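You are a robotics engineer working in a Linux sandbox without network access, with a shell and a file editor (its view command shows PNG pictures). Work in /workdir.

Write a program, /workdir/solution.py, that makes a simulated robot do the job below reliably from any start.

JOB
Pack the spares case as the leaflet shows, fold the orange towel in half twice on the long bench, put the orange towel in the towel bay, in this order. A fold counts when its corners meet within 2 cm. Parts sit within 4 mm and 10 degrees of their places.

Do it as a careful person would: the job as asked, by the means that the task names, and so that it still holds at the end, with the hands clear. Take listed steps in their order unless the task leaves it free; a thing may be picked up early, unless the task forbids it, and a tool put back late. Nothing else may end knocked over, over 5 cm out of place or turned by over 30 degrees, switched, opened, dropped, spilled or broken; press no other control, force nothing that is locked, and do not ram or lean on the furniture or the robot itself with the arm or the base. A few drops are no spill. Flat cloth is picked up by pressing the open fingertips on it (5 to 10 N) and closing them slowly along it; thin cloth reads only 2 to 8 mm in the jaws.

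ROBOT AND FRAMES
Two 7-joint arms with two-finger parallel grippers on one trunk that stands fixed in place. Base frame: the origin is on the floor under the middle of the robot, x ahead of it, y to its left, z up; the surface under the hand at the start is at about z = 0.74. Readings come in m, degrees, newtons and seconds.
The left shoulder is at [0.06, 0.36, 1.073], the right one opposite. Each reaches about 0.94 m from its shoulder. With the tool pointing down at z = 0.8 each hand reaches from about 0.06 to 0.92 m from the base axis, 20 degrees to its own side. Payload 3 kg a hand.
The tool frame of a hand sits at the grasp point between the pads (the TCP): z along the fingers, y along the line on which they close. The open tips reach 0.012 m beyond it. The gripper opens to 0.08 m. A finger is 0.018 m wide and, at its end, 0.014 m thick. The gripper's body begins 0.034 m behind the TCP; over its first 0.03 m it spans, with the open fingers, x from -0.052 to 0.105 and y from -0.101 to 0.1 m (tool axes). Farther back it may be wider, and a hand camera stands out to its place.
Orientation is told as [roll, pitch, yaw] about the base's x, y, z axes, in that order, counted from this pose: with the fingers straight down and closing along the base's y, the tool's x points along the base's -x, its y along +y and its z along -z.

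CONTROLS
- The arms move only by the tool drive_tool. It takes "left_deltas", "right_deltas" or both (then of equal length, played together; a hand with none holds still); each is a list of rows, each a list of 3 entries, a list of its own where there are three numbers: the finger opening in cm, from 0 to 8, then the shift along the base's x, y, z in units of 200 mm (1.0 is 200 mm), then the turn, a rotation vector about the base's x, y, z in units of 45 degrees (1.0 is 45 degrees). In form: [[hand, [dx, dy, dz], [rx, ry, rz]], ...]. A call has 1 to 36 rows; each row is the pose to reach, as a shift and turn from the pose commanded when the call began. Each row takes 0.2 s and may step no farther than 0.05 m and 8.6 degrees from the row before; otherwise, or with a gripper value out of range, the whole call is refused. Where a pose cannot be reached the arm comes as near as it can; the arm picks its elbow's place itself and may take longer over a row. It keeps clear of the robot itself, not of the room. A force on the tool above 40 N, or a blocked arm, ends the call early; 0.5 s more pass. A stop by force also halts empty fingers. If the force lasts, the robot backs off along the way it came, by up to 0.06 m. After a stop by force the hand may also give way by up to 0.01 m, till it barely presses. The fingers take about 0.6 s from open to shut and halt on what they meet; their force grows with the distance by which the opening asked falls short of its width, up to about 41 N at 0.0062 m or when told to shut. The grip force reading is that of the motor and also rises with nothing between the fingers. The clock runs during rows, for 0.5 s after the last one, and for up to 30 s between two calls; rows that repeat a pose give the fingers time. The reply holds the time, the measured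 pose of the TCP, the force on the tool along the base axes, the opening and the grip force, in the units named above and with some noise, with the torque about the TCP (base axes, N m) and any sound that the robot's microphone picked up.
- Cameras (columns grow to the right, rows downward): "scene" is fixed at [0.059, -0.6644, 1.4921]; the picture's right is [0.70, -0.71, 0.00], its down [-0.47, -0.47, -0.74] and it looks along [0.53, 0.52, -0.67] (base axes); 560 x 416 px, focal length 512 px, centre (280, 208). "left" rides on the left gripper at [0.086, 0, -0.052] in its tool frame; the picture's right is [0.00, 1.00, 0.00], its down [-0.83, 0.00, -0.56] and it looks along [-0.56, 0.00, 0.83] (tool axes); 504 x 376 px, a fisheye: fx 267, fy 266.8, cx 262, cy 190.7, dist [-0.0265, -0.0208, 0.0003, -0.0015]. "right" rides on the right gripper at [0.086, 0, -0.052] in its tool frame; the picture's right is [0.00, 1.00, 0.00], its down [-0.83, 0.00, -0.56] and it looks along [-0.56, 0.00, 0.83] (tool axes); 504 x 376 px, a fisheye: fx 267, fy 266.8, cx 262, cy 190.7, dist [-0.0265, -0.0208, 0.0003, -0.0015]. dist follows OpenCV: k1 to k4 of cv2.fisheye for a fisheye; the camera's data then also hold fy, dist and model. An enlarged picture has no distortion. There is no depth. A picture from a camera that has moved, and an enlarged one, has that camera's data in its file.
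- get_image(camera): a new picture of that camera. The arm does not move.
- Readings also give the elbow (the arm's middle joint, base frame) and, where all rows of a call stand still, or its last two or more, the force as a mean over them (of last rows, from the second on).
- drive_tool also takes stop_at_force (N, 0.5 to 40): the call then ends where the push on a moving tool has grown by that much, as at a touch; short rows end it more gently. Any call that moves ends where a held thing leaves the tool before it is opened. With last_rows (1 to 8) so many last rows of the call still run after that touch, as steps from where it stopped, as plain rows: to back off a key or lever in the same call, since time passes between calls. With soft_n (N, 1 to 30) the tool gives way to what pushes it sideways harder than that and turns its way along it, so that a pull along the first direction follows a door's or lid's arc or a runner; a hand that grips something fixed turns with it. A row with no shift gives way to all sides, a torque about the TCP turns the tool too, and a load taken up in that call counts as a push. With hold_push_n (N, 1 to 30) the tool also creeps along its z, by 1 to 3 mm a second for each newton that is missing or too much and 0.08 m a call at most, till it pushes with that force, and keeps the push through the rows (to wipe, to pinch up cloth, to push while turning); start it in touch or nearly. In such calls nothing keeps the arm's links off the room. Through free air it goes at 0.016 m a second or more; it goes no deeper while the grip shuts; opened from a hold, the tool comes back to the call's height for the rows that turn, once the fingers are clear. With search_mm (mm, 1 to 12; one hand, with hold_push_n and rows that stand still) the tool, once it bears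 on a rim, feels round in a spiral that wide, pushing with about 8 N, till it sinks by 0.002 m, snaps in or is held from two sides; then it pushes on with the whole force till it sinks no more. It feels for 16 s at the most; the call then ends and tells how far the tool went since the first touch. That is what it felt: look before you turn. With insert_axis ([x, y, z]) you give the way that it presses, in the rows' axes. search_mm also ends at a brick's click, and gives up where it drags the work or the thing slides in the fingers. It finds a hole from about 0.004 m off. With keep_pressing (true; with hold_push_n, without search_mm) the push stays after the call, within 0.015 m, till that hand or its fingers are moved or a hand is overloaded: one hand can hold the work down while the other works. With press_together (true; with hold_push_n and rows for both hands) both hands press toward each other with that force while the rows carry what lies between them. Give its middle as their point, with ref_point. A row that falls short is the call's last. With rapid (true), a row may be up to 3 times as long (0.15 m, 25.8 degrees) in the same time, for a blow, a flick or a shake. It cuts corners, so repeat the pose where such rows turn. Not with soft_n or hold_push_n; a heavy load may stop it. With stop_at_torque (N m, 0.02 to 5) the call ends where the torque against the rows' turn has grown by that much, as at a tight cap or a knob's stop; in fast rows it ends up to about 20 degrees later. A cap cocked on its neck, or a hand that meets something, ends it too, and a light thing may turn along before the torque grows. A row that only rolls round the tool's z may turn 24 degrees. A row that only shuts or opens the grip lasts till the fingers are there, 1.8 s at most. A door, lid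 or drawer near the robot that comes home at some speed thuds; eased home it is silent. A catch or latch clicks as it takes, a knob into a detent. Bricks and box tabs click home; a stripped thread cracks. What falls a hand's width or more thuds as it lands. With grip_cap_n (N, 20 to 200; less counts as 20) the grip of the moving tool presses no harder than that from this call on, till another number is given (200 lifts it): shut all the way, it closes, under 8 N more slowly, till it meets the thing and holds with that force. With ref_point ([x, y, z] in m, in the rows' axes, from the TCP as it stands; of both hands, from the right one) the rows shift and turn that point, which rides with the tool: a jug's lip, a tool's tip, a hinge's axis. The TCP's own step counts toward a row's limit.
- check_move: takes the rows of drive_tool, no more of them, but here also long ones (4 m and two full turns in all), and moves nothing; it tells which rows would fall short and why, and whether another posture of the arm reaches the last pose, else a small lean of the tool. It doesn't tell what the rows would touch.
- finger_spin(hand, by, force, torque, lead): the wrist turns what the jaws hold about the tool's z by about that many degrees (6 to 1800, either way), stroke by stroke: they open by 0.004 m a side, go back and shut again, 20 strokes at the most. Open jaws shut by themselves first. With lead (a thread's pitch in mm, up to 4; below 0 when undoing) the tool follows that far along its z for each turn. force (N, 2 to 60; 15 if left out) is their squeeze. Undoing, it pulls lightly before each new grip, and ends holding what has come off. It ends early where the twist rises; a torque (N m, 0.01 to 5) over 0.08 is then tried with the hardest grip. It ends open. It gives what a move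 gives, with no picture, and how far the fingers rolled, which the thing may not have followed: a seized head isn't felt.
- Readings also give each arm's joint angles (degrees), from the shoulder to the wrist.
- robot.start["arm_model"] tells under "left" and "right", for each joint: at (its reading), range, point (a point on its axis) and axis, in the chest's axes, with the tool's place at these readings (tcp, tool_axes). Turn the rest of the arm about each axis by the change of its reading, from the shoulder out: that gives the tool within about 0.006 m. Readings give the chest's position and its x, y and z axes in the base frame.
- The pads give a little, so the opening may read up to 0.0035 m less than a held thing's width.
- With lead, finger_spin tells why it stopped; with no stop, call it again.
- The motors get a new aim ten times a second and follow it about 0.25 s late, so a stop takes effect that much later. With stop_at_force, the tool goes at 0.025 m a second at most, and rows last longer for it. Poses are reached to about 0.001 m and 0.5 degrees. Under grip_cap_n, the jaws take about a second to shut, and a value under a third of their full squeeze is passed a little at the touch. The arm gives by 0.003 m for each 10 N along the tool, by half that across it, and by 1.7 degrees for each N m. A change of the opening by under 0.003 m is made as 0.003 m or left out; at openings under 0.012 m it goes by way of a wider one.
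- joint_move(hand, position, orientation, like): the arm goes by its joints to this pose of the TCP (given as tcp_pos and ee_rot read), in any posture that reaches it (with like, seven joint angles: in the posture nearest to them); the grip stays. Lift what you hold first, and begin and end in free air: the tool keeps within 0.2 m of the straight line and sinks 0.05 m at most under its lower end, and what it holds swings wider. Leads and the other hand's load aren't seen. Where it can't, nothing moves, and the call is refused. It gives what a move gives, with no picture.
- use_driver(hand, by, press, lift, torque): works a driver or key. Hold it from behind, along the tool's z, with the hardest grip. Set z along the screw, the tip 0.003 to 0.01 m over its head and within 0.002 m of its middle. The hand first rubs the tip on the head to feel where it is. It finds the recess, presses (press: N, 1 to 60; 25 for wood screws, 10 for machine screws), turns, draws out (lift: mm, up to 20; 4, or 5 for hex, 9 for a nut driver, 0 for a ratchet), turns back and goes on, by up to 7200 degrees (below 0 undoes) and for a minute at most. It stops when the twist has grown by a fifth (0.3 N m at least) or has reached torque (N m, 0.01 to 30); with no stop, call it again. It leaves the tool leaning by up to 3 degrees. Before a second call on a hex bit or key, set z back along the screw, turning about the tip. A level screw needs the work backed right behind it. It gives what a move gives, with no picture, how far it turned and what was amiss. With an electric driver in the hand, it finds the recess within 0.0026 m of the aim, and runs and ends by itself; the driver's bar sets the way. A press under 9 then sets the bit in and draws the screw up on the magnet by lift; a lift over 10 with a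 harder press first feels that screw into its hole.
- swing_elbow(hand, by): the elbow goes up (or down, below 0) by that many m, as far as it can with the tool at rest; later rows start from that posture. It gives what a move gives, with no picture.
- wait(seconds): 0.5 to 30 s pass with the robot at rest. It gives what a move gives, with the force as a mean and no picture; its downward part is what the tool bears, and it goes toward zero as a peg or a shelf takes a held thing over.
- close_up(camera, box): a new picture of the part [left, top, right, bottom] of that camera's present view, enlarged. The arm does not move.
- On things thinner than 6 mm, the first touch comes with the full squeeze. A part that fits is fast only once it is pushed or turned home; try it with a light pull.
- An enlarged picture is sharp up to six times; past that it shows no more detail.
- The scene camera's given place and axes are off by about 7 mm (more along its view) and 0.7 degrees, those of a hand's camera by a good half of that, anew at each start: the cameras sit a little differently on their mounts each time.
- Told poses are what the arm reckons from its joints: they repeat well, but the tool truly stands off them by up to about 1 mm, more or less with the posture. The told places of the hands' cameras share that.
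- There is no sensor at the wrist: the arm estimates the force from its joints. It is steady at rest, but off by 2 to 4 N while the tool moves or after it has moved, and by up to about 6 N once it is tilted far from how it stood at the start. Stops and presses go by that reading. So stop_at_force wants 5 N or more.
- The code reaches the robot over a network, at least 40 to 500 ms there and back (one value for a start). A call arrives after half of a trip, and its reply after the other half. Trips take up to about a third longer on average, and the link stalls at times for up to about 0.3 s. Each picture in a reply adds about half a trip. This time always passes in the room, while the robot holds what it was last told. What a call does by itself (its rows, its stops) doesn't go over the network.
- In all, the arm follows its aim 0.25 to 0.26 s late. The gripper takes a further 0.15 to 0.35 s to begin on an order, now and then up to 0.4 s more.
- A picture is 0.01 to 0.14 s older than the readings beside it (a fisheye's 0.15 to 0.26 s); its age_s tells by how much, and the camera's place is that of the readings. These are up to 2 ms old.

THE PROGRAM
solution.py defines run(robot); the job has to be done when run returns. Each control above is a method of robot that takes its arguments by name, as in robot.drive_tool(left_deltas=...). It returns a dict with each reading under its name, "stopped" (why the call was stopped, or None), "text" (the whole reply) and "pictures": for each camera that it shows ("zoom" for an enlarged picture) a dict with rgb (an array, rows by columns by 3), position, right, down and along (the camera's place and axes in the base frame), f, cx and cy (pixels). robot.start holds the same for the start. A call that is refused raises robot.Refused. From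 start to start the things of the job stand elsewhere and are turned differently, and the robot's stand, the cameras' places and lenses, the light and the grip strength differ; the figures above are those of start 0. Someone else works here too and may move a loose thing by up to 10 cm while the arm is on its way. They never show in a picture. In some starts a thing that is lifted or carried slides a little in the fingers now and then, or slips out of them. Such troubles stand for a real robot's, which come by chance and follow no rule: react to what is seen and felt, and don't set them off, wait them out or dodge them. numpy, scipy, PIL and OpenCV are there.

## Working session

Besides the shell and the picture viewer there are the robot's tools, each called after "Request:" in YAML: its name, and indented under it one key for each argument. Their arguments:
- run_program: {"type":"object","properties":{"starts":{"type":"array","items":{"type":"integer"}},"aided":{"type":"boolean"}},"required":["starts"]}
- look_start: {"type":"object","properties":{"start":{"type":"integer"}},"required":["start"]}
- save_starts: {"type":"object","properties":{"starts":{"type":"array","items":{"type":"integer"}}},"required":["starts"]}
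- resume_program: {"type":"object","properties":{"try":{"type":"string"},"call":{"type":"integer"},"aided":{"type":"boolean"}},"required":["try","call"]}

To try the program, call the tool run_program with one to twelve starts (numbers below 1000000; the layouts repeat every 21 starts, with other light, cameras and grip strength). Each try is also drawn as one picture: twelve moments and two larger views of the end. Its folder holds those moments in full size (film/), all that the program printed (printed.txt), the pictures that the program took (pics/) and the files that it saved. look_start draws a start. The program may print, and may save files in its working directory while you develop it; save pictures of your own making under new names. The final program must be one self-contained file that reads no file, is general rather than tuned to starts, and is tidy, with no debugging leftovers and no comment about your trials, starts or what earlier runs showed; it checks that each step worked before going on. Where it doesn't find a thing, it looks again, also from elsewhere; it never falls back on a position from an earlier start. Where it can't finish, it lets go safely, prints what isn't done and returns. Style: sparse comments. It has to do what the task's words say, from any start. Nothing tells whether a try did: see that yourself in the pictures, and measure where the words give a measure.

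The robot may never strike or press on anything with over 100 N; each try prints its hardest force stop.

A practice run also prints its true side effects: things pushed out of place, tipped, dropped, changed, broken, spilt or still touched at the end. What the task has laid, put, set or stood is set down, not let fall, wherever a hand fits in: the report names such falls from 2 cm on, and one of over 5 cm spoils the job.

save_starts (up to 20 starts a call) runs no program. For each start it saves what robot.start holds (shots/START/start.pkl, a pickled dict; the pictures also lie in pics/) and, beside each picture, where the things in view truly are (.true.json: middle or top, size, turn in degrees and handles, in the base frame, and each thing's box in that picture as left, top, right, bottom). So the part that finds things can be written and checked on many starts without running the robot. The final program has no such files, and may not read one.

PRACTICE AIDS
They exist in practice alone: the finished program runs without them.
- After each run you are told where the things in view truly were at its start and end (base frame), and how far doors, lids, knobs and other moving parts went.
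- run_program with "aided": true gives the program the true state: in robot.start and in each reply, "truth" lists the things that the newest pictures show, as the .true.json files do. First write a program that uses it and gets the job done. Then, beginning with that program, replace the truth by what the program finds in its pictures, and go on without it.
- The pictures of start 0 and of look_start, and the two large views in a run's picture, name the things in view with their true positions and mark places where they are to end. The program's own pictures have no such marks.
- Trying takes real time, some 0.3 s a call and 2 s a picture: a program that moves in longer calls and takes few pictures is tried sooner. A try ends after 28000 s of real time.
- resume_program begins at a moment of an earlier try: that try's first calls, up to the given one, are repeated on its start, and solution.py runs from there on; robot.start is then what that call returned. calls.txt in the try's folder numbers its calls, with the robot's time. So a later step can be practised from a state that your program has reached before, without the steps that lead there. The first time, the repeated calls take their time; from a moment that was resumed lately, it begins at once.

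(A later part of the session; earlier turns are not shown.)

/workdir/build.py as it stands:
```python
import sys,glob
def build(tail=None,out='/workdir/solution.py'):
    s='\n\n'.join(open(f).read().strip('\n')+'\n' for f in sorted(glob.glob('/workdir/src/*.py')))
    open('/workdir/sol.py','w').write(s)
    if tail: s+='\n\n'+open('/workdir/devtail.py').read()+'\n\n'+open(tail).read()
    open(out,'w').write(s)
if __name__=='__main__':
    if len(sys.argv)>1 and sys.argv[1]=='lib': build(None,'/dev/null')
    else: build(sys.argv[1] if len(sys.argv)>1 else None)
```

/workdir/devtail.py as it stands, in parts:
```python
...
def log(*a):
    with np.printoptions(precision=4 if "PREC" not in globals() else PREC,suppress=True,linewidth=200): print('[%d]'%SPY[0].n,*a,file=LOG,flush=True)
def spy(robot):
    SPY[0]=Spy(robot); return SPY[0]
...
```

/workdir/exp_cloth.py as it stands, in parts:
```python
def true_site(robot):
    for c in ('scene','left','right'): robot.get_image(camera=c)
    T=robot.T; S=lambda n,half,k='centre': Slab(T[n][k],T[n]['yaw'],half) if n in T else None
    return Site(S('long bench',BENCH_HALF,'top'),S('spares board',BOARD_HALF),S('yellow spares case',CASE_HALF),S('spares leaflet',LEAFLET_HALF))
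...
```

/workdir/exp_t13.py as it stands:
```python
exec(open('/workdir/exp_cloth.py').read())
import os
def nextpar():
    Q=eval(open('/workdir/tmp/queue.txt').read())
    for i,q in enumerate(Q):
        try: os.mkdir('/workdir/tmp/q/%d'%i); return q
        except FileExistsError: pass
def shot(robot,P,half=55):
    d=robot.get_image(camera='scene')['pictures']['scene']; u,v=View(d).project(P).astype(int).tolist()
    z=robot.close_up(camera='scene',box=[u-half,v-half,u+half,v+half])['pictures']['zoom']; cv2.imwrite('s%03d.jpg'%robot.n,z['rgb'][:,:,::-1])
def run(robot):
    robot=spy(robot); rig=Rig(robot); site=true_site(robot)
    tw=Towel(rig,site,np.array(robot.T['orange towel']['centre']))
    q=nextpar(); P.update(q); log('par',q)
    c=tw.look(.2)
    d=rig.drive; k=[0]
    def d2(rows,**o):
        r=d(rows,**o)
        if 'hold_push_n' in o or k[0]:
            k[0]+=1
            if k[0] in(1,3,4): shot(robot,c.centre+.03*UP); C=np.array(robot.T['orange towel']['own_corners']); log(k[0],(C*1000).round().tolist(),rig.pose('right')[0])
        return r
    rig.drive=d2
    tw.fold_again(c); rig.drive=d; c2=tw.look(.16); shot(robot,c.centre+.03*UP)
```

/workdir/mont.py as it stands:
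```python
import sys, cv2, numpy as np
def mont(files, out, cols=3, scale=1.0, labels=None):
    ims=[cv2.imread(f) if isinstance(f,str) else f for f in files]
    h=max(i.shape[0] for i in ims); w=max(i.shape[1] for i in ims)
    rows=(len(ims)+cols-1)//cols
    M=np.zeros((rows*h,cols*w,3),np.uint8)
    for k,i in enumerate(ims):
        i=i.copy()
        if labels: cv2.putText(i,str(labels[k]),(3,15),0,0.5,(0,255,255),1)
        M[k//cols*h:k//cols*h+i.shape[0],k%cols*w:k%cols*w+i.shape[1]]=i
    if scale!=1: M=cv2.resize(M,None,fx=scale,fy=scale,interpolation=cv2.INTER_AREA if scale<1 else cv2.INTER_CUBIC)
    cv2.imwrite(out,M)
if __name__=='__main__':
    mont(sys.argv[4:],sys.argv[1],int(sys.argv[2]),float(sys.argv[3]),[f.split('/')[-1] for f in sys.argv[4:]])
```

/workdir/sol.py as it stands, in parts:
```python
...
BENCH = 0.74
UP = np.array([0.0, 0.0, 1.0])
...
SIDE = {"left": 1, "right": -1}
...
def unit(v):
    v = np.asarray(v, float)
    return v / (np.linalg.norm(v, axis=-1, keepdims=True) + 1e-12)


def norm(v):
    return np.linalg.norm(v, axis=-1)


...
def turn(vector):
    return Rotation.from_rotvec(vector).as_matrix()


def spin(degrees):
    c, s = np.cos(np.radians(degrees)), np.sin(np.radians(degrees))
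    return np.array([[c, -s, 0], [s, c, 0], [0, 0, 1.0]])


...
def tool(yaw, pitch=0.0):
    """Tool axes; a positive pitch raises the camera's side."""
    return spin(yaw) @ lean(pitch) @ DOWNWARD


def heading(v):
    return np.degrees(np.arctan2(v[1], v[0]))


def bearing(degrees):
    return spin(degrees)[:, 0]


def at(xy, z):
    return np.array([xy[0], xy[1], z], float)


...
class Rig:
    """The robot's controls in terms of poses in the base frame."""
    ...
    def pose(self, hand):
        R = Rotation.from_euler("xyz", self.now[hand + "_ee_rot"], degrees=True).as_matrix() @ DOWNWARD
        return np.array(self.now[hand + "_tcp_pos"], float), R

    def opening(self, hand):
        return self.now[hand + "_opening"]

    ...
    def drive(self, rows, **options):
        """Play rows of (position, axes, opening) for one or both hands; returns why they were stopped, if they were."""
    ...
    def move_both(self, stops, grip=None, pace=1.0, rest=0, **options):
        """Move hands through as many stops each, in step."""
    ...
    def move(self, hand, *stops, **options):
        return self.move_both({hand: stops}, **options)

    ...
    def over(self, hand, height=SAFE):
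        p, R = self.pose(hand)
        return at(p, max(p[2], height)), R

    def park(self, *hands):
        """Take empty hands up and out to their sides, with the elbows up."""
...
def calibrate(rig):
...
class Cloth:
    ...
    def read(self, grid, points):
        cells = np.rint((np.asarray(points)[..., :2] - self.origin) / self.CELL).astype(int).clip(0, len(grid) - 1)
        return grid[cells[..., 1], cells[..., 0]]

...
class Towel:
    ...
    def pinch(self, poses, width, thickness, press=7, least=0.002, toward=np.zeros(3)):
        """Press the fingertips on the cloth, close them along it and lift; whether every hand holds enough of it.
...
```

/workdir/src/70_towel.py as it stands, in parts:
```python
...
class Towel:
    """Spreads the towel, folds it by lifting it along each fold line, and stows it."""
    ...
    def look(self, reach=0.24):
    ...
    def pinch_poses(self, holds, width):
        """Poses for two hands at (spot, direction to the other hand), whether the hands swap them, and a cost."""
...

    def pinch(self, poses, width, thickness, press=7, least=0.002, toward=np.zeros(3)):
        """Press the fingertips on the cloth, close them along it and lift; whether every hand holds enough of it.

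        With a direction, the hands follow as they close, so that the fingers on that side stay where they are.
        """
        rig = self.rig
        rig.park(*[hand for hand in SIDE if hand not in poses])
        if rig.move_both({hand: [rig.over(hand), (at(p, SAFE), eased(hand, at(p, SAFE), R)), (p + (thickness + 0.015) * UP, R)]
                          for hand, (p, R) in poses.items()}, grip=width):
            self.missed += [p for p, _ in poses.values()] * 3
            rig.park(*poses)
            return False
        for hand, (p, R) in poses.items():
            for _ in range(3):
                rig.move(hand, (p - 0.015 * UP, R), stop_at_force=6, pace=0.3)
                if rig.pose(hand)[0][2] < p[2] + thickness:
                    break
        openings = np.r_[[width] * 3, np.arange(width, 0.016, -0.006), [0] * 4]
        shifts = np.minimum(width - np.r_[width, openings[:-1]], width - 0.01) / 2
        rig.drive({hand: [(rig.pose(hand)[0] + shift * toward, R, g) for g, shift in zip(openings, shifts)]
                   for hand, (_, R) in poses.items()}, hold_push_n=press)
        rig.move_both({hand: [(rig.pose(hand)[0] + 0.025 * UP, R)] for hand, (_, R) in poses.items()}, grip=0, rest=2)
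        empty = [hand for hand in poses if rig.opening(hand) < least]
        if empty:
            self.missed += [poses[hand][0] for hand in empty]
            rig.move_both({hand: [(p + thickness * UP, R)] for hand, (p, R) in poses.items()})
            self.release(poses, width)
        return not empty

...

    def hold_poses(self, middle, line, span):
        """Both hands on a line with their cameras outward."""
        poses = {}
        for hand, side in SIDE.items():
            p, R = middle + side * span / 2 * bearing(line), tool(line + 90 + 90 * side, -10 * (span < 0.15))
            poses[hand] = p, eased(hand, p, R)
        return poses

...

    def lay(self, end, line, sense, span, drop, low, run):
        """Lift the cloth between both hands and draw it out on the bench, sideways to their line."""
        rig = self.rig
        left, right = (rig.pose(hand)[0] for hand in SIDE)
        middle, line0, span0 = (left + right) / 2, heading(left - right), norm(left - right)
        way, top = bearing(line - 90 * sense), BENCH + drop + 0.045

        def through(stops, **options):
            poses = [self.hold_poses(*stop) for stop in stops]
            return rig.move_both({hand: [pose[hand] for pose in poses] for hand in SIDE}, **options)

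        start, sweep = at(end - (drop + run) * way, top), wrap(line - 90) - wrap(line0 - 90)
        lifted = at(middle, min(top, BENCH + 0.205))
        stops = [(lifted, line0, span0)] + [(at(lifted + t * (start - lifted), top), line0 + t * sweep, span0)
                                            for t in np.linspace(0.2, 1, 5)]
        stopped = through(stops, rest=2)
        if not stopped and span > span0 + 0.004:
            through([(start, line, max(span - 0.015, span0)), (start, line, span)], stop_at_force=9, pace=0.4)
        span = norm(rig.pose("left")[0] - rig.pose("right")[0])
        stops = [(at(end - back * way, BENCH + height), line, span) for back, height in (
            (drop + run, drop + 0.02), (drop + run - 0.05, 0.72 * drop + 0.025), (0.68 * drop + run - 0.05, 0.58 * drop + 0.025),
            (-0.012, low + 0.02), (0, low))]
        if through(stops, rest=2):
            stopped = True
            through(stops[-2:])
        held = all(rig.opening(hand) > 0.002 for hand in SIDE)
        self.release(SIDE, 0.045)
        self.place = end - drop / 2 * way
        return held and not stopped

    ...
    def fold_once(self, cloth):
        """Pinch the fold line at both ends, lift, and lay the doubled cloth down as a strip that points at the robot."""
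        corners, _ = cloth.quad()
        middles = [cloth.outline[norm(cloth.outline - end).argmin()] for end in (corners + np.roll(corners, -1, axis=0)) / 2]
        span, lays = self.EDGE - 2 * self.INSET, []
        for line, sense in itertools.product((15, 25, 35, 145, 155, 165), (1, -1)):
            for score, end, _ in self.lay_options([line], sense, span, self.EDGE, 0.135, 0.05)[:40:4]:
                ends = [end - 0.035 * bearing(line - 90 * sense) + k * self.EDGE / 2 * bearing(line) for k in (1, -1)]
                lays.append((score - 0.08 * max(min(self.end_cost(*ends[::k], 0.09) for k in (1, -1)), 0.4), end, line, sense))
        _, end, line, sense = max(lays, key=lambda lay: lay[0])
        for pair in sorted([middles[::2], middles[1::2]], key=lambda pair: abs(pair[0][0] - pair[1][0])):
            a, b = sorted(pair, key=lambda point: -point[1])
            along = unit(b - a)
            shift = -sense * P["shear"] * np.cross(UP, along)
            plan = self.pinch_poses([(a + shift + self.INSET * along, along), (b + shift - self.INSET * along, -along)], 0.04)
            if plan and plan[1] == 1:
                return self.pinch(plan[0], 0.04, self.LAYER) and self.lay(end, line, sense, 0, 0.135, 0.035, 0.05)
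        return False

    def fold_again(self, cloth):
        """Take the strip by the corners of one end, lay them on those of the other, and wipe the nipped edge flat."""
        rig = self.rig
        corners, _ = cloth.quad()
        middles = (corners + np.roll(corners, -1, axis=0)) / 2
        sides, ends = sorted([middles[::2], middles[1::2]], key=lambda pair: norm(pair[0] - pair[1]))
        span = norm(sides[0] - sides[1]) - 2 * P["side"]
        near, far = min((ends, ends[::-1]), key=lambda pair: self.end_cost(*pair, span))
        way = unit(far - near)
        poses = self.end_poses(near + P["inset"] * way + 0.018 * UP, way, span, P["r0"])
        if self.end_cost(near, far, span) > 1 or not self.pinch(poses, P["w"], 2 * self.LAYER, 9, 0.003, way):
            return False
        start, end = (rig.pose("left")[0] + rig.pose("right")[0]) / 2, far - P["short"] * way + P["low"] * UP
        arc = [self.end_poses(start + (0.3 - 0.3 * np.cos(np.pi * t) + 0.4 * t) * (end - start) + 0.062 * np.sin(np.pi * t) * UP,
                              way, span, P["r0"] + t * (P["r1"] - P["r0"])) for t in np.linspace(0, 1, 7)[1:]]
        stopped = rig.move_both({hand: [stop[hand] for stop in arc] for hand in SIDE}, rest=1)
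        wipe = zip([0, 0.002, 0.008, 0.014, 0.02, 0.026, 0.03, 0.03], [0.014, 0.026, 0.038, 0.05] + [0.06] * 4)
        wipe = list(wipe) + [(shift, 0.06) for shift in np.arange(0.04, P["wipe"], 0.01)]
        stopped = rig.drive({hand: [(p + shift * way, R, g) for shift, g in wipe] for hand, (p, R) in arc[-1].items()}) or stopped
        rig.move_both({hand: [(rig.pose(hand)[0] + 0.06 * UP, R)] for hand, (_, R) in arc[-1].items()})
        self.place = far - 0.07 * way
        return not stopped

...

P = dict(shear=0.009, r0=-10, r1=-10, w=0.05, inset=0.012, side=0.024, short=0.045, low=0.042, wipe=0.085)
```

```bash
cd /workdir; sed 's/np.float64//g' runs/041*/log.txt | cut -c1-160; python3 mont.py tmp/m.png 3 0.6 runs/041*/s[0-9]*.jpg
```

```text
[8] strip Bn An Bf Af [[-133.  -69.    8.]
 [-141.  -63.   11.]
 [ 140.  -63.    3.]
 [ 135.  -69.    7.]]
[13] pinch {'left': [0.535, 0.039, 0.758], 'right': [0.553, -0.051, 0.758]} True [0.0061, 0.0092]
[15] hang (18 -66 59) (9 -65 43) (-5 -64 42) (-24 -66 55) MAX 42 [0.0061, 0.0092]
[17] ('hang', 0) (13 -67 58) (2 -63 40) (-8 -63 41) (-16 -66 52) MAX 30 [0.0061, 0.0088]
[19]   laid (-62 -71 3) (-101 -62 3) (-112 -67 9) (-111 -69 15) MAX 50 [0.0061, 0.0088]
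[24] ('hang', 45) (-7 -69 61) (-35 -72 49) (-47 -71 55) (-57 -74 72) MAX 50 [0.0048, 0.0085]
[26]   laid (-85 -72 4) (-123 -62 3) (-127 -62 13) (-119 -68 17) MAX 43 [0.0048, 0.0082]
[31] ('hang', 65) (-20 -66 60) (-36 -71 47) (-46 -68 51) (-58 -74 73) MAX 38 [0.0041, 0.0071]
[33]   laid (-93 -70 3) (-130 -65 3) (-133 -63 14) (-119 -70 19) MAX 40 [0.0041, 0.0065]
[38] ('hang', 80) (-30 -61 58) (-3 91 3) (-58 77 4) (-46 -72 66) MAX 169 [0.0037, 0.0044]
[40]   laid (-102 -73 3) (-174 102 3) (-169 109 18) (-114 -80 9) MAX 196 [0.0041, 0.0041]
[45] ('hang', 65) (-16 -64 49) (-40 97 3) (-42 105 5) (-25 -70 57) MAX 176 [0.0037, 0.0041]
[47]   laid (-107 -71 3) (-166 120 3) (-161 128 21) (-109 -80 9) MAX 215 [0.0037, 0.0041]
[51] open (-107 -72 3) (-166 121 3) (-162 128 21) (-109 -80 9) MAX 215 [0.0547, 0.0551]
[53] end (-126 -73 3) (-187 119 3) (-183 127 21) (-128 -81 9) MAX 215 [0.0547, 0.0551]
```

View /workdir/tmp/m.png

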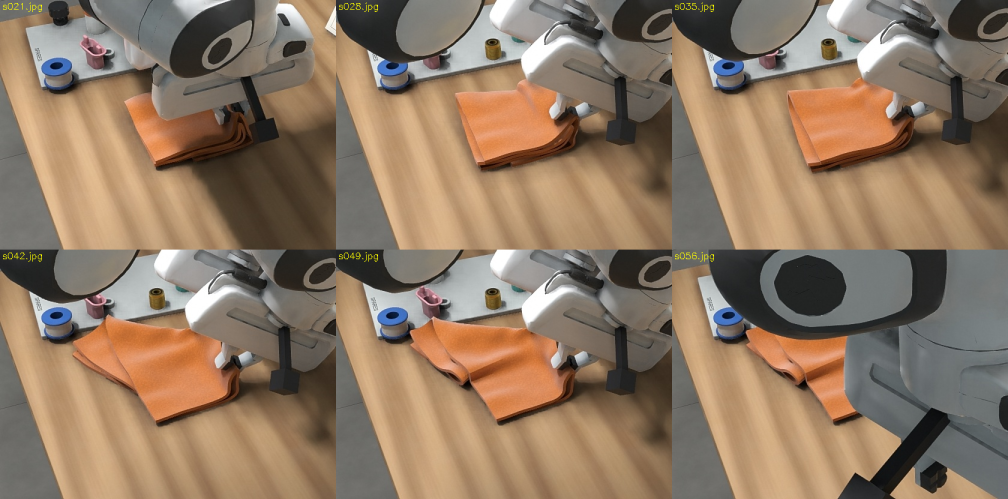

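```bash
cd /workdir
python3 - <<'E'
s=open('src/70_towel.py').read()
s=s.replace('''    def hold_poses(self, middle, line, span):
        """Both hands on a line with their cameras outward."""
        poses = {}
        for hand, side in SIDE.items():
            p, R = middle + side * span / 2 * bearing(line), tool(line + 90 + 90 * side, -10 * (span < 0.15))
''','''    def hold_poses(self, middle, line, span, roll=0):
        """Both hands on a line with their cameras outward, rolled about that line."""
        poses = {}
        for hand, side in SIDE.items():
            p = middle + side * span / 2 * bearing(line)
            R = turn(np.radians(roll) * bearing(line)) @ tool(line + 90 + 90 * side, -10 * (span < 0.15))
''')
s=s.replace("def lay(self, end, line, sense, span, drop, low, run):","def lay(self, end, line, sense, span, drop, low, run, roll=0):")
s=s.replace('''        stops = [(at(end - back * way, BENCH + height), line, span) for back, height in (
            (drop + run, drop + 0.02), (drop + run - 0.05, 0.72 * drop + 0.025), (0.68 * drop + run - 0.05, 0.58 * drop + 0.025),
            (-0.012, low + 0.02), (0, low))]
''','''        stops = [(at(end - back * way, BENCH + height), line, span, share * roll * sense) for back, height, share in (
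            (drop + run, drop + 0.02, 1), (drop + run - 0.05, 0.72 * drop + 0.025, 1),
            (0.68 * drop + run - 0.05, 0.58 * drop + 0.025, 1), (-0.012, low + 0.02, 0.6), (0, low, 0))]
''')
s=s.replace('''            shift = -sense * P["shear"] * np.cross(UP, along)
            plan = self.pinch_poses([(a + shift + self.INSET * along, along), (b + shift - self.INSET * along, -along)], 0.04)
''','''            plan = self.pinch_poses([(a + self.INSET * along, along), (b - self.INSET * along, -along)], 0.04)
''')
s=s.replace("0.135, 0.035, 0.05)","0.135, 0.035, 0.05, P['roll'])")
s=s.replace("P = dict(shear=0.009, r0=-10, r1=-10, w=0.05, inset=0.012, side=0.024, short=0.045, low=0.042, wipe=0.085)","P = dict(roll=45, r0=-10, r1=-10, w=0.052, inset=0.016, side=0.024, short=0.056, low=0.042, wipe=0)")
open('src/70_towel.py','w').write(s)
E
cat > exp_t19.py <<'E'
exec(open('/workdir/exp_t13.py').read())
def run(robot):
    robot=spy(robot); rig=Rig(robot); calibrate(rig); site=true_site(robot)
    tw=Towel(rig,site,np.array(robot.T['orange towel']['centre']))
    q=nextpar(); P.update(q); log('par',q)
    c=tw.look()
    if c.area>.06: tw.fold_once(c); c=tw.look(.2)
    tw.fold_again(c); c=tw.look(.16); rig.park('right'); shot(robot,c.centre)
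E
rm -rf tmp/q/*; echo "[{}]*9" > tmp/queue.txt; python3 build.py exp_t19.py
```

```text
(no output)
```

Request:
resume_program:
  try: "029_start9"
  call: 87
  aided: true

```text
start 9: the program ran to its end; ended at 354 s after 58 calls; force stops 0; side effects: none; picture: runs/042_start9/film.png
truly, at the start (base frame, m): yellow spares case middle [0.558, -0.391, 0.755], turned 151.0 degrees; green grease pot middle [0.566, 0.243, 0.764], turned -78.0 degrees; orange seal pot middle [0.381, 0.262, 0.768], turned 109.0 degrees; blue line spool middle [0.468, 0.208, 0.758], turned 162.0 degrees; teal defog bottle middle [0.602, 0.368, 0.782], turned -58.0 degrees; marker beacon middle [0.501, 0.358, 0.779], turned -4.0 degrees; black valve stopper middle [0.367, 0.369, 0.763], turned -6.0 degrees; brass valve insert middle [0.429, 0.359, 0.76], turned 31.0 degrees; pink mouthpiece middle [0.636, 0.189, 0.751], turned -3.0 degrees; purple torch battery middle [0.614, 0.323, 0.78], turned -50.0 degrees; inflator nipple middle [0.319, 0.325, 0.748], turned 18.0 degrees; orange towel middle [0.592, 0.026, 0.762], its own corners [[0.563, -0.016, 0.743], [0.512, 0.073, 0.743], [0.547, 0.085, 0.785], [0.673, -0.084, 0.743]], 29% lying open; long bench top [0.699, -0.54, 0.74], turned -90.0 degrees; towel bay top [0.519, -0.463, 0.745], turned 151.0 degrees; spares board middle [0.498, 0.3, 0.748], turned -90.0 degrees
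truly, at the end (base frame, m): yellow spares case middle [0.558, -0.391, 0.755], turned 151.0 degrees; green grease pot middle [0.566, 0.243, 0.764], turned -78.0 degrees; orange seal pot middle [0.381, 0.262, 0.768], turned 109.0 degrees; blue line spool middle [0.468, 0.208, 0.758], turned 162.0 degrees; teal defog bottle middle [0.602, 0.368, 0.782], turned -58.0 degrees; marker beacon middle [0.501, 0.358, 0.779], turned -4.0 degrees; black valve stopper middle [0.367, 0.369, 0.763], turned -6.0 degrees; brass valve insert middle [0.429, 0.359, 0.76], turned 31.0 degrees; pink mouthpiece middle [0.636, 0.189, 0.751], turned -3.0 degrees; purple torch battery middle [0.614, 0.323, 0.78], turned -50.0 degrees; inflator nipple middle [0.319, 0.325, 0.748], turned 18.0 degrees; orange towel middle [0.46, -0.011, 0.752], its own corners [[0.404, 0.038, 0.762], [0.376, 0.022, 0.762], [0.372, 0.024, 0.749], [0.373, 0.023, 0.743]], 28% lying open; long bench top [0.699, -0.54, 0.74], turned -90.0 degrees; towel bay top [0.519, -0.463, 0.745], turned 151.0 degrees; spares board middle [0.498, 0.3, 0.748], turned -90.0 degrees
```

```bash
cd /workdir; python3 tmp/fc.py 042; python3 tmp/f1e.py 042; grep "short by" runs/042*/drive.txt | sed -E 's/^([0-9]+) .*(left|right): row/\1 \2/' | cut -c1-200;  python3 mont.py tmp/m.png 3 0.6 runs/042*/s[0-9]*.jpg
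```

```text
2_start9 _once True (-95 -137 3) (-98 -138 10) (-97 137 3) (-96 137 13) MAX 2  True [0.0041, 0.0041] n1 {}
2_start9 again True (11 57 3) (11 58 9) (8 55 22) (-22 64 22) MAX 34  True [0.0041, 0.0124]  {}
2_start9 pinch off (to trailing) [-3. -1.] predicted lat [-2.  3.] | top overshoot,lat L,R [-1. -0.  2. -0.] sides [277. 270. 272. 267.]
```

View /workdir/tmp/m.png

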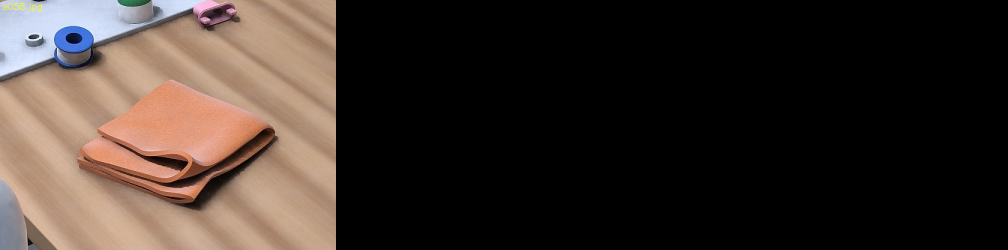

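```bash
cd /workdir && grep -n "fold_once\|F2\|pinch" runs/042*/log.txt | cut -c1-150; tail -n 14 runs/042*/drive.txt | head -n 9 | sed -E 's/, \[[-0-9., ]{30,}\]\)/)/g' | cut -c1-260; grep "look" runs/042*/log.txt | cut -c1-170
```

```text
4:[27] pinch {'left': [0.606, 0.124, 0.758], 'right': [0.607, -0.112, 0.758]} True [0.0041, 0.0041]
6:[31] fold_once True
9:[39] F2 [[0.3982373064950314, -0.02975403545424136, 0.74], [-0.9680819101613223, -0.25063402644361077, 0.0]]
10:[44] pinch {'left': [0.645, 0.081, 0.758], 'right': [0.668, -0.007, 0.758]} True [0.0041, 0.0124]
38 305.6 [('r', 6, [0.5466, 0.0373, 1.0024], [1.9, 29.5, 16.9], [0.7, 0.6, -2.0], 0.0799, 0.1)] {}  
40 313.6 [('l', 16, [0.6449, 0.0805, 0.7846], [-10.2, -11.8, -73.7], [-0.9, 0.0, -0.6], 0.0521, 0.0), ('r', 16, [0.6681, -0.0068, 0.7848], [10.6, -11.8, 102.1], [2.8, 0.3, -0.3], 0.0521, 0.0)] {}  
41 315.7 [('l', 3, [0.646, 0.0816, 0.7596], [-10.0, -11.7, -73.4], [-0.5, 0.5, 1.1], 0.0521, 0.0)] {'stop_at_force': 6} stopped in row 3 (left hand): the force on the tool changed by as much as was asked; the commanded pose now lies on the row's line, as far a
42 317.9 [('r', 3, [0.6683, -0.0075, 0.7606], [10.5, -11.8, 102.1], [-0.4, 0.2, 2.1], 0.0521, 0.0)] {'stop_at_force': 6} stopped in row 3 (right hand): the force on the tool changed by as much as was asked; the commanded pose now lies on the row's line, as far
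43 322.1 [('l', 13, [0.6257, 0.0733, 0.7584], [-10.2, -12.1, -73.1], [0.3, -1.0, 8.6], 0.0043, 33.4), ('r', 13, [0.6467, -0.0089, 0.7572], [10.0, -11.9, 102.9], [2.5, 1.3, 8.3], 0.0124, 33.3)] {'hold_push_n': 9}  
44 323.5 [('l', 3, [0.6244, 0.0736, 0.7791], [-10.1, -11.6, -73.5], [-1.9, -2.5, 0.2], 0.0041, 32.1), ('r', 3, [0.6457, -0.0103, 0.7767], [10.2, -11.9, 102.0], [-1.6, 1.4, -1.7], 0.0124, 33.0)] {}  
45 325.6 [('l', 7, [0.4414, 0.0272, 0.7836], [-10.1, -12.0, -73.4], [1.1, -4.7, 1.0], 0.0041, 33.5), ('r', 7, [0.4629, -0.0588, 0.7824], [10.3, -11.7, 102.5], [0.2, 4.5, -2.1], 0.0124, 32.5)] {}  
46 328.0 [('l', 8, [0.4118, 0.0221, 0.7813], [-10.4, -11.5, -73.3], [-0.4, 0.4, 1.0], 0.0597, 0.1), ('r', 8, [0.4358, -0.0684, 0.7822], [10.2, -11.7, 102.4], [0.9, 0.7, -1.4], 0.0602, 0.0)] {}  
47 329.1 [('l', 2, [0.4112, 0.0226, 0.8408], [-10.2, -11.6, -73.7], [-1.5, 0.8, -0.3], 0.0597, 0.0), ('r', 2, [0.4356, -0.0683, 0.842], [10.2, -11.6, 102.4], [0.4, 0.0, -0.5], 0.0602, 0.1)] {}  
[22] look [[0.738, 0.145, 0.746], [0.468, 0.142, 0.744], [0.473, -0.13, 0.745], [0.74, -0.132, 0.745]] xy [0.267  0.27   0.272  0.277  0.3819 0.3861] 0.99
[39] look [[0.648, 0.105, 0.743], [0.648, 0.104, 0.753], [0.381, 0.034, 0.75], [0.382, 0.032, 0.743]] xy [0.001  0.0022 0.2756 0.2758 0.276  0.2763] 0.51
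[55] look [[0.404, 0.038, 0.762], [0.376, 0.022, 0.762], [0.372, 0.024, 0.749], [0.373, 0.023, 0.743]] xy [0.0014 0.0032 0.0045 0.0322 0.0344 0.0349] 0.28
```

```bash
cd /workdir; python3 - <<'E'
s=open('src/70_towel.py').read()
s=s.replace("least=0.002, toward=np.zeros(3)):","least=0.002, toward=np.zeros(3), roll=0):")
s=s.replace('''        rig.drive({hand: [(rig.pose(hand)[0] + shift * toward, R, g) for g, shift in zip(openings, shifts)]
                   for hand, (_, R) in poses.items()}, hold_push_n=press)
        rig.move_both({hand: [(rig.pose(hand)[0] + 0.025 * UP, R)] for hand, (_, R) in poses.items()}, grip=0, rest=2)
''','''        dips = turn(np.radians(roll) * np.minimum(shifts / 0.015, 1)[:, None] ** 1.5 * np.cross(UP, toward))
        rig.drive({hand: [(rig.pose(hand)[0] + shift * toward, dip @ R, g) for g, shift, dip in zip(openings, shifts, dips)]
                   for hand, (_, R) in poses.items()}, hold_push_n=press)
        rig.move_both({hand: [(rig.pose(hand)[0] + 0.025 * UP, R)] for hand, (_, R) in poses.items()}, grip=0, rest=2)
''')
s=s.replace("2 * self.LAYER, 9, 0.003, way):","2 * self.LAYER, P['press'], 0.003, way, P['dip']):")
s=s.replace("P = dict(roll=45,","P = dict(press=12, dip=-11, roll=45,").replace("r0=-10, r1=-10","r0=-8, r1=-8")
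open('src/70_towel.py','w').write(s)
E
rm -rf tmp/q/*; echo "[{},dict(inset=.011,w=.05,short=.05)]" > tmp/queue.txt; python3 build.py exp_t19.py
```

```text
(no output)
```

Request:
resume_program:
  try: "042_start9"
  call: 118
  aided: true

```text
start 9: the program ran to its end; ended at 358 s after 41 calls; force stops 0; side effects: none; picture: runs/043_start9/film.png
truly, at the start (base frame, m): yellow spares case middle [0.558, -0.391, 0.755], turned 151.0 degrees; green grease pot middle [0.566, 0.243, 0.764], turned -78.0 degrees; orange seal pot middle [0.381, 0.262, 0.768], turned 109.0 degrees; blue line spool middle [0.468, 0.208, 0.758], turned 162.0 degrees; teal defog bottle middle [0.602, 0.368, 0.782], turned -58.0 degrees; marker beacon middle [0.501, 0.358, 0.779], turned -4.0 degrees; black valve stopper middle [0.367, 0.369, 0.763], turned -6.0 degrees; brass valve insert middle [0.429, 0.359, 0.76], turned 31.0 degrees; pink mouthpiece middle [0.636, 0.189, 0.751], turned -3.0 degrees; purple torch battery middle [0.614, 0.323, 0.78], turned -50.0 degrees; inflator nipple middle [0.319, 0.325, 0.748], turned 18.0 degrees; orange towel middle [0.592, 0.026, 0.762], its own corners [[0.563, -0.016, 0.743], [0.512, 0.073, 0.743], [0.547, 0.085, 0.785], [0.673, -0.084, 0.743]], 29% lying open; long bench top [0.699, -0.54, 0.74], turned -90.0 degrees; towel bay top [0.519, -0.463, 0.745], turned 151.0 degrees; spares board middle [0.498, 0.3, 0.748], turned -90.0 degrees
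truly, at the end (base frame, m): yellow spares case middle [0.558, -0.391, 0.755], turned 151.0 degrees; green grease pot middle [0.566, 0.243, 0.764], turned -78.0 degrees; orange seal pot middle [0.381, 0.262, 0.768], turned 109.0 degrees; blue line spool middle [0.468, 0.208, 0.758], turned 162.0 degrees; teal defog bottle middle [0.602, 0.368, 0.782], turned -58.0 degrees; marker beacon middle [0.501, 0.358, 0.779], turned -4.0 degrees; black valve stopper middle [0.367, 0.369, 0.763], turned -6.0 degrees; brass valve insert middle [0.429, 0.359, 0.76], turned 31.0 degrees; pink mouthpiece middle [0.636, 0.189, 0.751], turned -3.0 degrees; purple torch battery middle [0.614, 0.323, 0.78], turned -50.0 degrees; inflator nipple middle [0.319, 0.325, 0.748], turned 18.0 degrees; orange towel middle [0.471, -0.009, 0.752], its own corners [[0.419, 0.046, 0.761], [0.388, 0.038, 0.758], [0.389, 0.037, 0.749], [0.389, 0.035, 0.743]], 27% lying open; long bench top [0.699, -0.54, 0.74], turned -90.0 degrees; towel bay top [0.519, -0.463, 0.745], turned 151.0 degrees; spares board middle [0.498, 0.3, 0.748], turned -90.0 degrees
```

Request:
resume_program:
  try: "042_start9"
  call: 118
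  aided: true

```text
start 9: the program ran to its end; ended at 360 s after 42 calls; force stops 0; side effects: none; picture: runs/044_start9/film.png
truly, at the start (base frame, m): yellow spares case middle [0.558, -0.391, 0.755], turned 151.0 degrees; green grease pot middle [0.566, 0.243, 0.764], turned -78.0 degrees; orange seal pot middle [0.381, 0.262, 0.768], turned 109.0 degrees; blue line spool middle [0.468, 0.208, 0.758], turned 162.0 degrees; teal defog bottle middle [0.602, 0.368, 0.782], turned -58.0 degrees; marker beacon middle [0.501, 0.358, 0.779], turned -4.0 degrees; black valve stopper middle [0.367, 0.369, 0.763], turned -6.0 degrees; brass valve insert middle [0.429, 0.359, 0.76], turned 31.0 degrees; pink mouthpiece middle [0.636, 0.189, 0.751], turned -3.0 degrees; purple torch battery middle [0.614, 0.323, 0.78], turned -50.0 degrees; inflator nipple middle [0.319, 0.325, 0.748], turned 18.0 degrees; orange towel middle [0.592, 0.026, 0.762], its own corners [[0.563, -0.016, 0.743], [0.512, 0.073, 0.743], [0.547, 0.085, 0.785], [0.673, -0.084, 0.743]], 29% lying open; long bench top [0.699, -0.54, 0.74], turned -90.0 degrees; towel bay top [0.519, -0.463, 0.745], turned 151.0 degrees; spares board middle [0.498, 0.3, 0.748], turned -90.0 degrees
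truly, at the end (base frame, m): yellow spares case middle [0.558, -0.391, 0.755], turned 151.0 degrees; green grease pot middle [0.566, 0.243, 0.764], turned -78.0 degrees; orange seal pot middle [0.381, 0.262, 0.768], turned 109.0 degrees; blue line spool middle [0.468, 0.208, 0.758], turned 162.0 degrees; teal defog bottle middle [0.602, 0.368, 0.782], turned -58.0 degrees; marker beacon middle [0.501, 0.358, 0.779], turned -4.0 degrees; black valve stopper middle [0.367, 0.369, 0.763], turned -6.0 degrees; brass valve insert middle [0.429, 0.359, 0.76], turned 31.0 degrees; pink mouthpiece middle [0.636, 0.189, 0.751], turned -3.0 degrees; purple torch battery middle [0.614, 0.323, 0.78], turned -50.0 degrees; inflator nipple middle [0.319, 0.325, 0.748], turned 18.0 degrees; orange towel middle [0.473, -0.008, 0.752], its own corners [[0.416, 0.041, 0.767], [0.39, 0.038, 0.753], [0.395, 0.044, 0.749], [0.392, 0.038, 0.743]], 27% lying open; long bench top [0.699, -0.54, 0.74], turned -90.0 degrees; towel bay top [0.519, -0.463, 0.745], turned 151.0 degrees; spares board middle [0.498, 0.3, 0.748], turned -90.0 degrees
```

```bash
cd /workdir; python3 tmp/fc.py 043 044; for r in 043 044; do grep -A1 "hold_push" runs/$r*/drive.txt | sed -E 's/, \[[-0-9., ]{30,}\]\)/)/g' | cut -c1-300; done;  python3 mont.py tmp/m.png 2 0.6 runs/04[34]*/s[0-9]*.jpg
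```

```text
3_start9 again True (-7 63 3) (-7 65 9) (-6 66 18) (-38 67 21) MAX 32  True [0.0046, 0.0124]  {}
4_start9 again True (-10 66 3) (-15 71 9) (-8 67 13) (-34 63 27) MAX 26  True [0.0038, 0.0043]  {'inset': 0.011, 'w': 0.05, 'short': 0.05}
27 332.0 [('l', 13, [0.6284, 0.0769, 0.7579], [-18.7, -11.3, -71.9], [4.7, 2.4, 8.9], 0.0062, 11.0), ('r', 13, [0.6521, -0.0096, 0.7589], [18.3, -11.5, 100.4], [8.0, 2.0, 10.3], 0.0127, 32.3)] {'hold_push_n': 12}  
28 334.3 [('l', 4, [0.625, 0.0744, 0.7781], [-8.8, -12.1, -73.8], [-1.7, 1.0, -0.6], 0.0046, 32.7), ('r', 4, [0.6457, -0.0115, 0.7765], [9.5, -11.7, 102.4], [0.9, 1.4, -1.2], 0.0124, 31.5)] {}  
27 331.1 [('l', 13, [0.6344, 0.077, 0.7574], [-18.7, -11.5, -71.6], [4.4, -0.1, 11.1], 0.0041, 33.3), ('r', 13, [0.655, -0.0082, 0.7582], [18.9, -11.1, 100.4], [2.8, 2.1, 11.1], 0.0046, 33.2)] {'hold_push_n': 12}  
28 332.7 [('l', 4, [0.6301, 0.0759, 0.7764], [-9.3, -11.8, -74.1], [1.0, -0.3, 0.0], 0.0038, 33.5), ('r', 4, [0.6513, -0.0095, 0.776], [8.9, -12.0, 102.4], [-1.1, 0.8, -0.9], 0.0043, 33.1)] {}  
```

View /workdir/tmp/m.png

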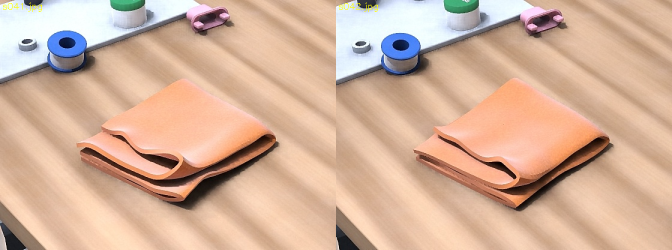

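```bash
cd /workdir; cat > exp_t20.py <<'E'
exec(open('/workdir/exp_t13.py').read())
def run(robot):
    robot=spy(robot); rig=Rig(robot); site=true_site(robot); tw=Towel(rig,site,None); q=nextpar(); log(q); rig.park('right')
    def cs():
        robot.get_image(camera='scene'); robot.get_image(camera='left'); return np.array(robot.T['orange towel']['own_corners'])
    C=cs(); way=unit([-.968,-.2506,0]); side=-np.cross(UP,way); order=np.argsort(C[:,2]); o=at(C[order[0]],BENCH)
    def st(tag):
        C=cs()[order]; Q=(C-o)@spin(heading(way))*1000
        log(tag,' '.join('(%d %d %d)'%tuple(q) for q in Q),'MAX %d'%norm(Q[:,None,:2]-Q[:,:2]).max(),rig.opening('left')); shot(robot,o-.06*way-.06*side+.02*UP); return C
    for k in range(2):
        C=st('before'); e=(C[:3].mean(0)-C[3])@way; w=q['w']; h='left'
        p=at(C[3]+(.003+q['gap']-w/2)*way-q['side']*side,BENCH+.018); R=turn(np.radians(q['roll'])*np.cross(UP,-way))@tool(heading(-side))
        tw.pinch({h:(p,R)},w,.024,q['press'],0,-way*q['comp']); st('pinched'); z=rig.pose(h)[0][2]
        rig.move(h,(at(p+(e+q['extra']-(w/2-.005))*way,BENCH+q['low']),R),pace=.2,rest=1); st('pulled')
        p=rig.pose(h)[0]; rig.drive({h:[(p+s*way,R,g) for s,g in zip([0,0,.004,.009,.014,.018,.018],[.014,.024,.034,.044,.044,.044,.044])]}); rig.move(h,rig.over(h),rest=2); st('end')
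PREC=0
E
rm -rf tmp/q/*; echo "[dict(w=.04,gap=.006,side=.025,roll=-7,press=7,comp=1,extra=0,low=.044)]*2" > tmp/queue.txt; python3 build.py exp_t20.py; tail -n 14 runs/043_start9/calls.txt | tr '\n' ';'
```

```text
146 334.3 s drive_tool;147 336.4 s drive_tool;148 338.8 s drive_tool;149 340.2 s drive_tool;150 343.7 s drive_tool;151 346.1 s drive_tool;152 346.3 s close_up;153 349.4 s drive_tool;154 349.6 s close_up;155 351.8 s drive_tool;156 352.0 s close_up;157 357.2 s drive_tool;158 357.4 s get_image;159 357.8 s close_up;
```

Request:
resume_program:
  try: "043_start9"
  call: 149
  aided: true

```text
start 9: the program ran to its end; ended at 390 s after 55 calls; force stops 0; side effects: none; picture: runs/045_start9/film.png
truly, at the start (base frame, m): yellow spares case middle [0.558, -0.391, 0.755], turned 151.0 degrees; green grease pot middle [0.566, 0.243, 0.764], turned -78.0 degrees; orange seal pot middle [0.381, 0.262, 0.768], turned 109.0 degrees; blue line spool middle [0.468, 0.208, 0.758], turned 162.0 degrees; teal defog bottle middle [0.602, 0.368, 0.782], turned -58.0 degrees; marker beacon middle [0.501, 0.358, 0.779], turned -4.0 degrees; black valve stopper middle [0.367, 0.369, 0.763], turned -6.0 degrees; brass valve insert middle [0.429, 0.359, 0.76], turned 31.0 degrees; pink mouthpiece middle [0.636, 0.189, 0.751], turned -3.0 degrees; purple torch battery middle [0.614, 0.323, 0.78], turned -50.0 degrees; inflator nipple middle [0.319, 0.325, 0.748], turned 18.0 degrees; orange towel middle [0.592, 0.026, 0.762], its own corners [[0.563, -0.016, 0.743], [0.512, 0.073, 0.743], [0.547, 0.085, 0.785], [0.673, -0.084, 0.743]], 29% lying open; long bench top [0.699, -0.54, 0.74], turned -90.0 degrees; towel bay top [0.519, -0.463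, 0.745], turned 151.0 degrees; spares board middle [0.498, 0.3, 0.748], turned -90.0 degrees
truly, at the end (base frame, m): yellow spares case middle [0.558, -0.391, 0.755], turned 151.0 degrees; green grease pot middle [0.566, 0.243, 0.764], turned -78.0 degrees; orange seal pot middle [0.381, 0.262, 0.768], turned 109.0 degrees; blue line spool middle [0.468, 0.208, 0.758], turned 162.0 degrees; teal defog bottle middle [0.602, 0.368, 0.782], turned -58.0 degrees; marker beacon middle [0.501, 0.358, 0.779], turned -4.0 degrees; black valve stopper middle [0.367, 0.369, 0.763], turned -6.0 degrees; brass valve insert middle [0.429, 0.359, 0.76], turned 31.0 degrees; pink mouthpiece middle [0.636, 0.189, 0.751], turned -3.0 degrees; purple torch battery middle [0.614, 0.323, 0.78], turned -50.0 degrees; inflator nipple middle [0.319, 0.325, 0.748], turned 18.0 degrees; orange towel middle [0.475, -0.007, 0.753], its own corners [[0.412, 0.053, 0.765], [0.399, 0.046, 0.755], [0.403, 0.042, 0.749], [0.401, 0.04, 0.743]], 26% lying open; long bench top [0.699, -0.54, 0.74], turned -90.0 degrees; towel bay top [0.519, -0.463, 0.745], turned 151.0 degrees; spares board middle [0.498, 0.3, 0.748], turned -90.0 degrees
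```

```bash
cd /workdir; sed 's/np.float64//g' runs/045*/log.txt | cut -c1-160; python3 mont.py tmp/m.png 4 0.6 runs/045*/s[0-9]*.jpg
```

```text
[6] {'w': 0.04, 'gap': 0.006, 'side': 0.025, 'roll': -7, 'press': 7, 'comp': 1, 'extra': 0, 'low': 0.044}
[11] before (0 0 3) (0 -1 9) (0 -3 18) (-31 -3 21) MAX 32 0.0597
[17] pinch {'left': [0.436, 0.025, 0.758]} True [0.003]
[19] pinched (-11 -1 3) (-14 -2 9) (-11 -3 15) (-60 -5 56) MAX 49 0.003
[24] pulled (-11 -1 3) (-13 -2 9) (-10 -3 15) (-27 -4 52) MAX 17 0.0032
[30] end (-11 -1 3) (-13 -2 9) (-10 -3 15) (-23 -8 25) MAX 14 0.0443
[34] before (-11 -1 3) (-13 -2 9) (-10 -3 15) (-23 -8 25) MAX 14 0.0443
[40] pinch {'left': [0.427, 0.028, 0.758]} True [0.0054]
[42] pinched (-17 -1 3) (-20 -2 9) (-36 7 20) (-49 -10 61) MAX 32 0.0054
[47] pulled (-12 -1 3) (-15 -2 9) (-23 7 14) (-37 -9 55) MAX 26 0.0054
[53] end (-12 -1 3) (-15 -3 9) (-12 -8 15) (-26 -11 25) MAX 17 0.0443
```

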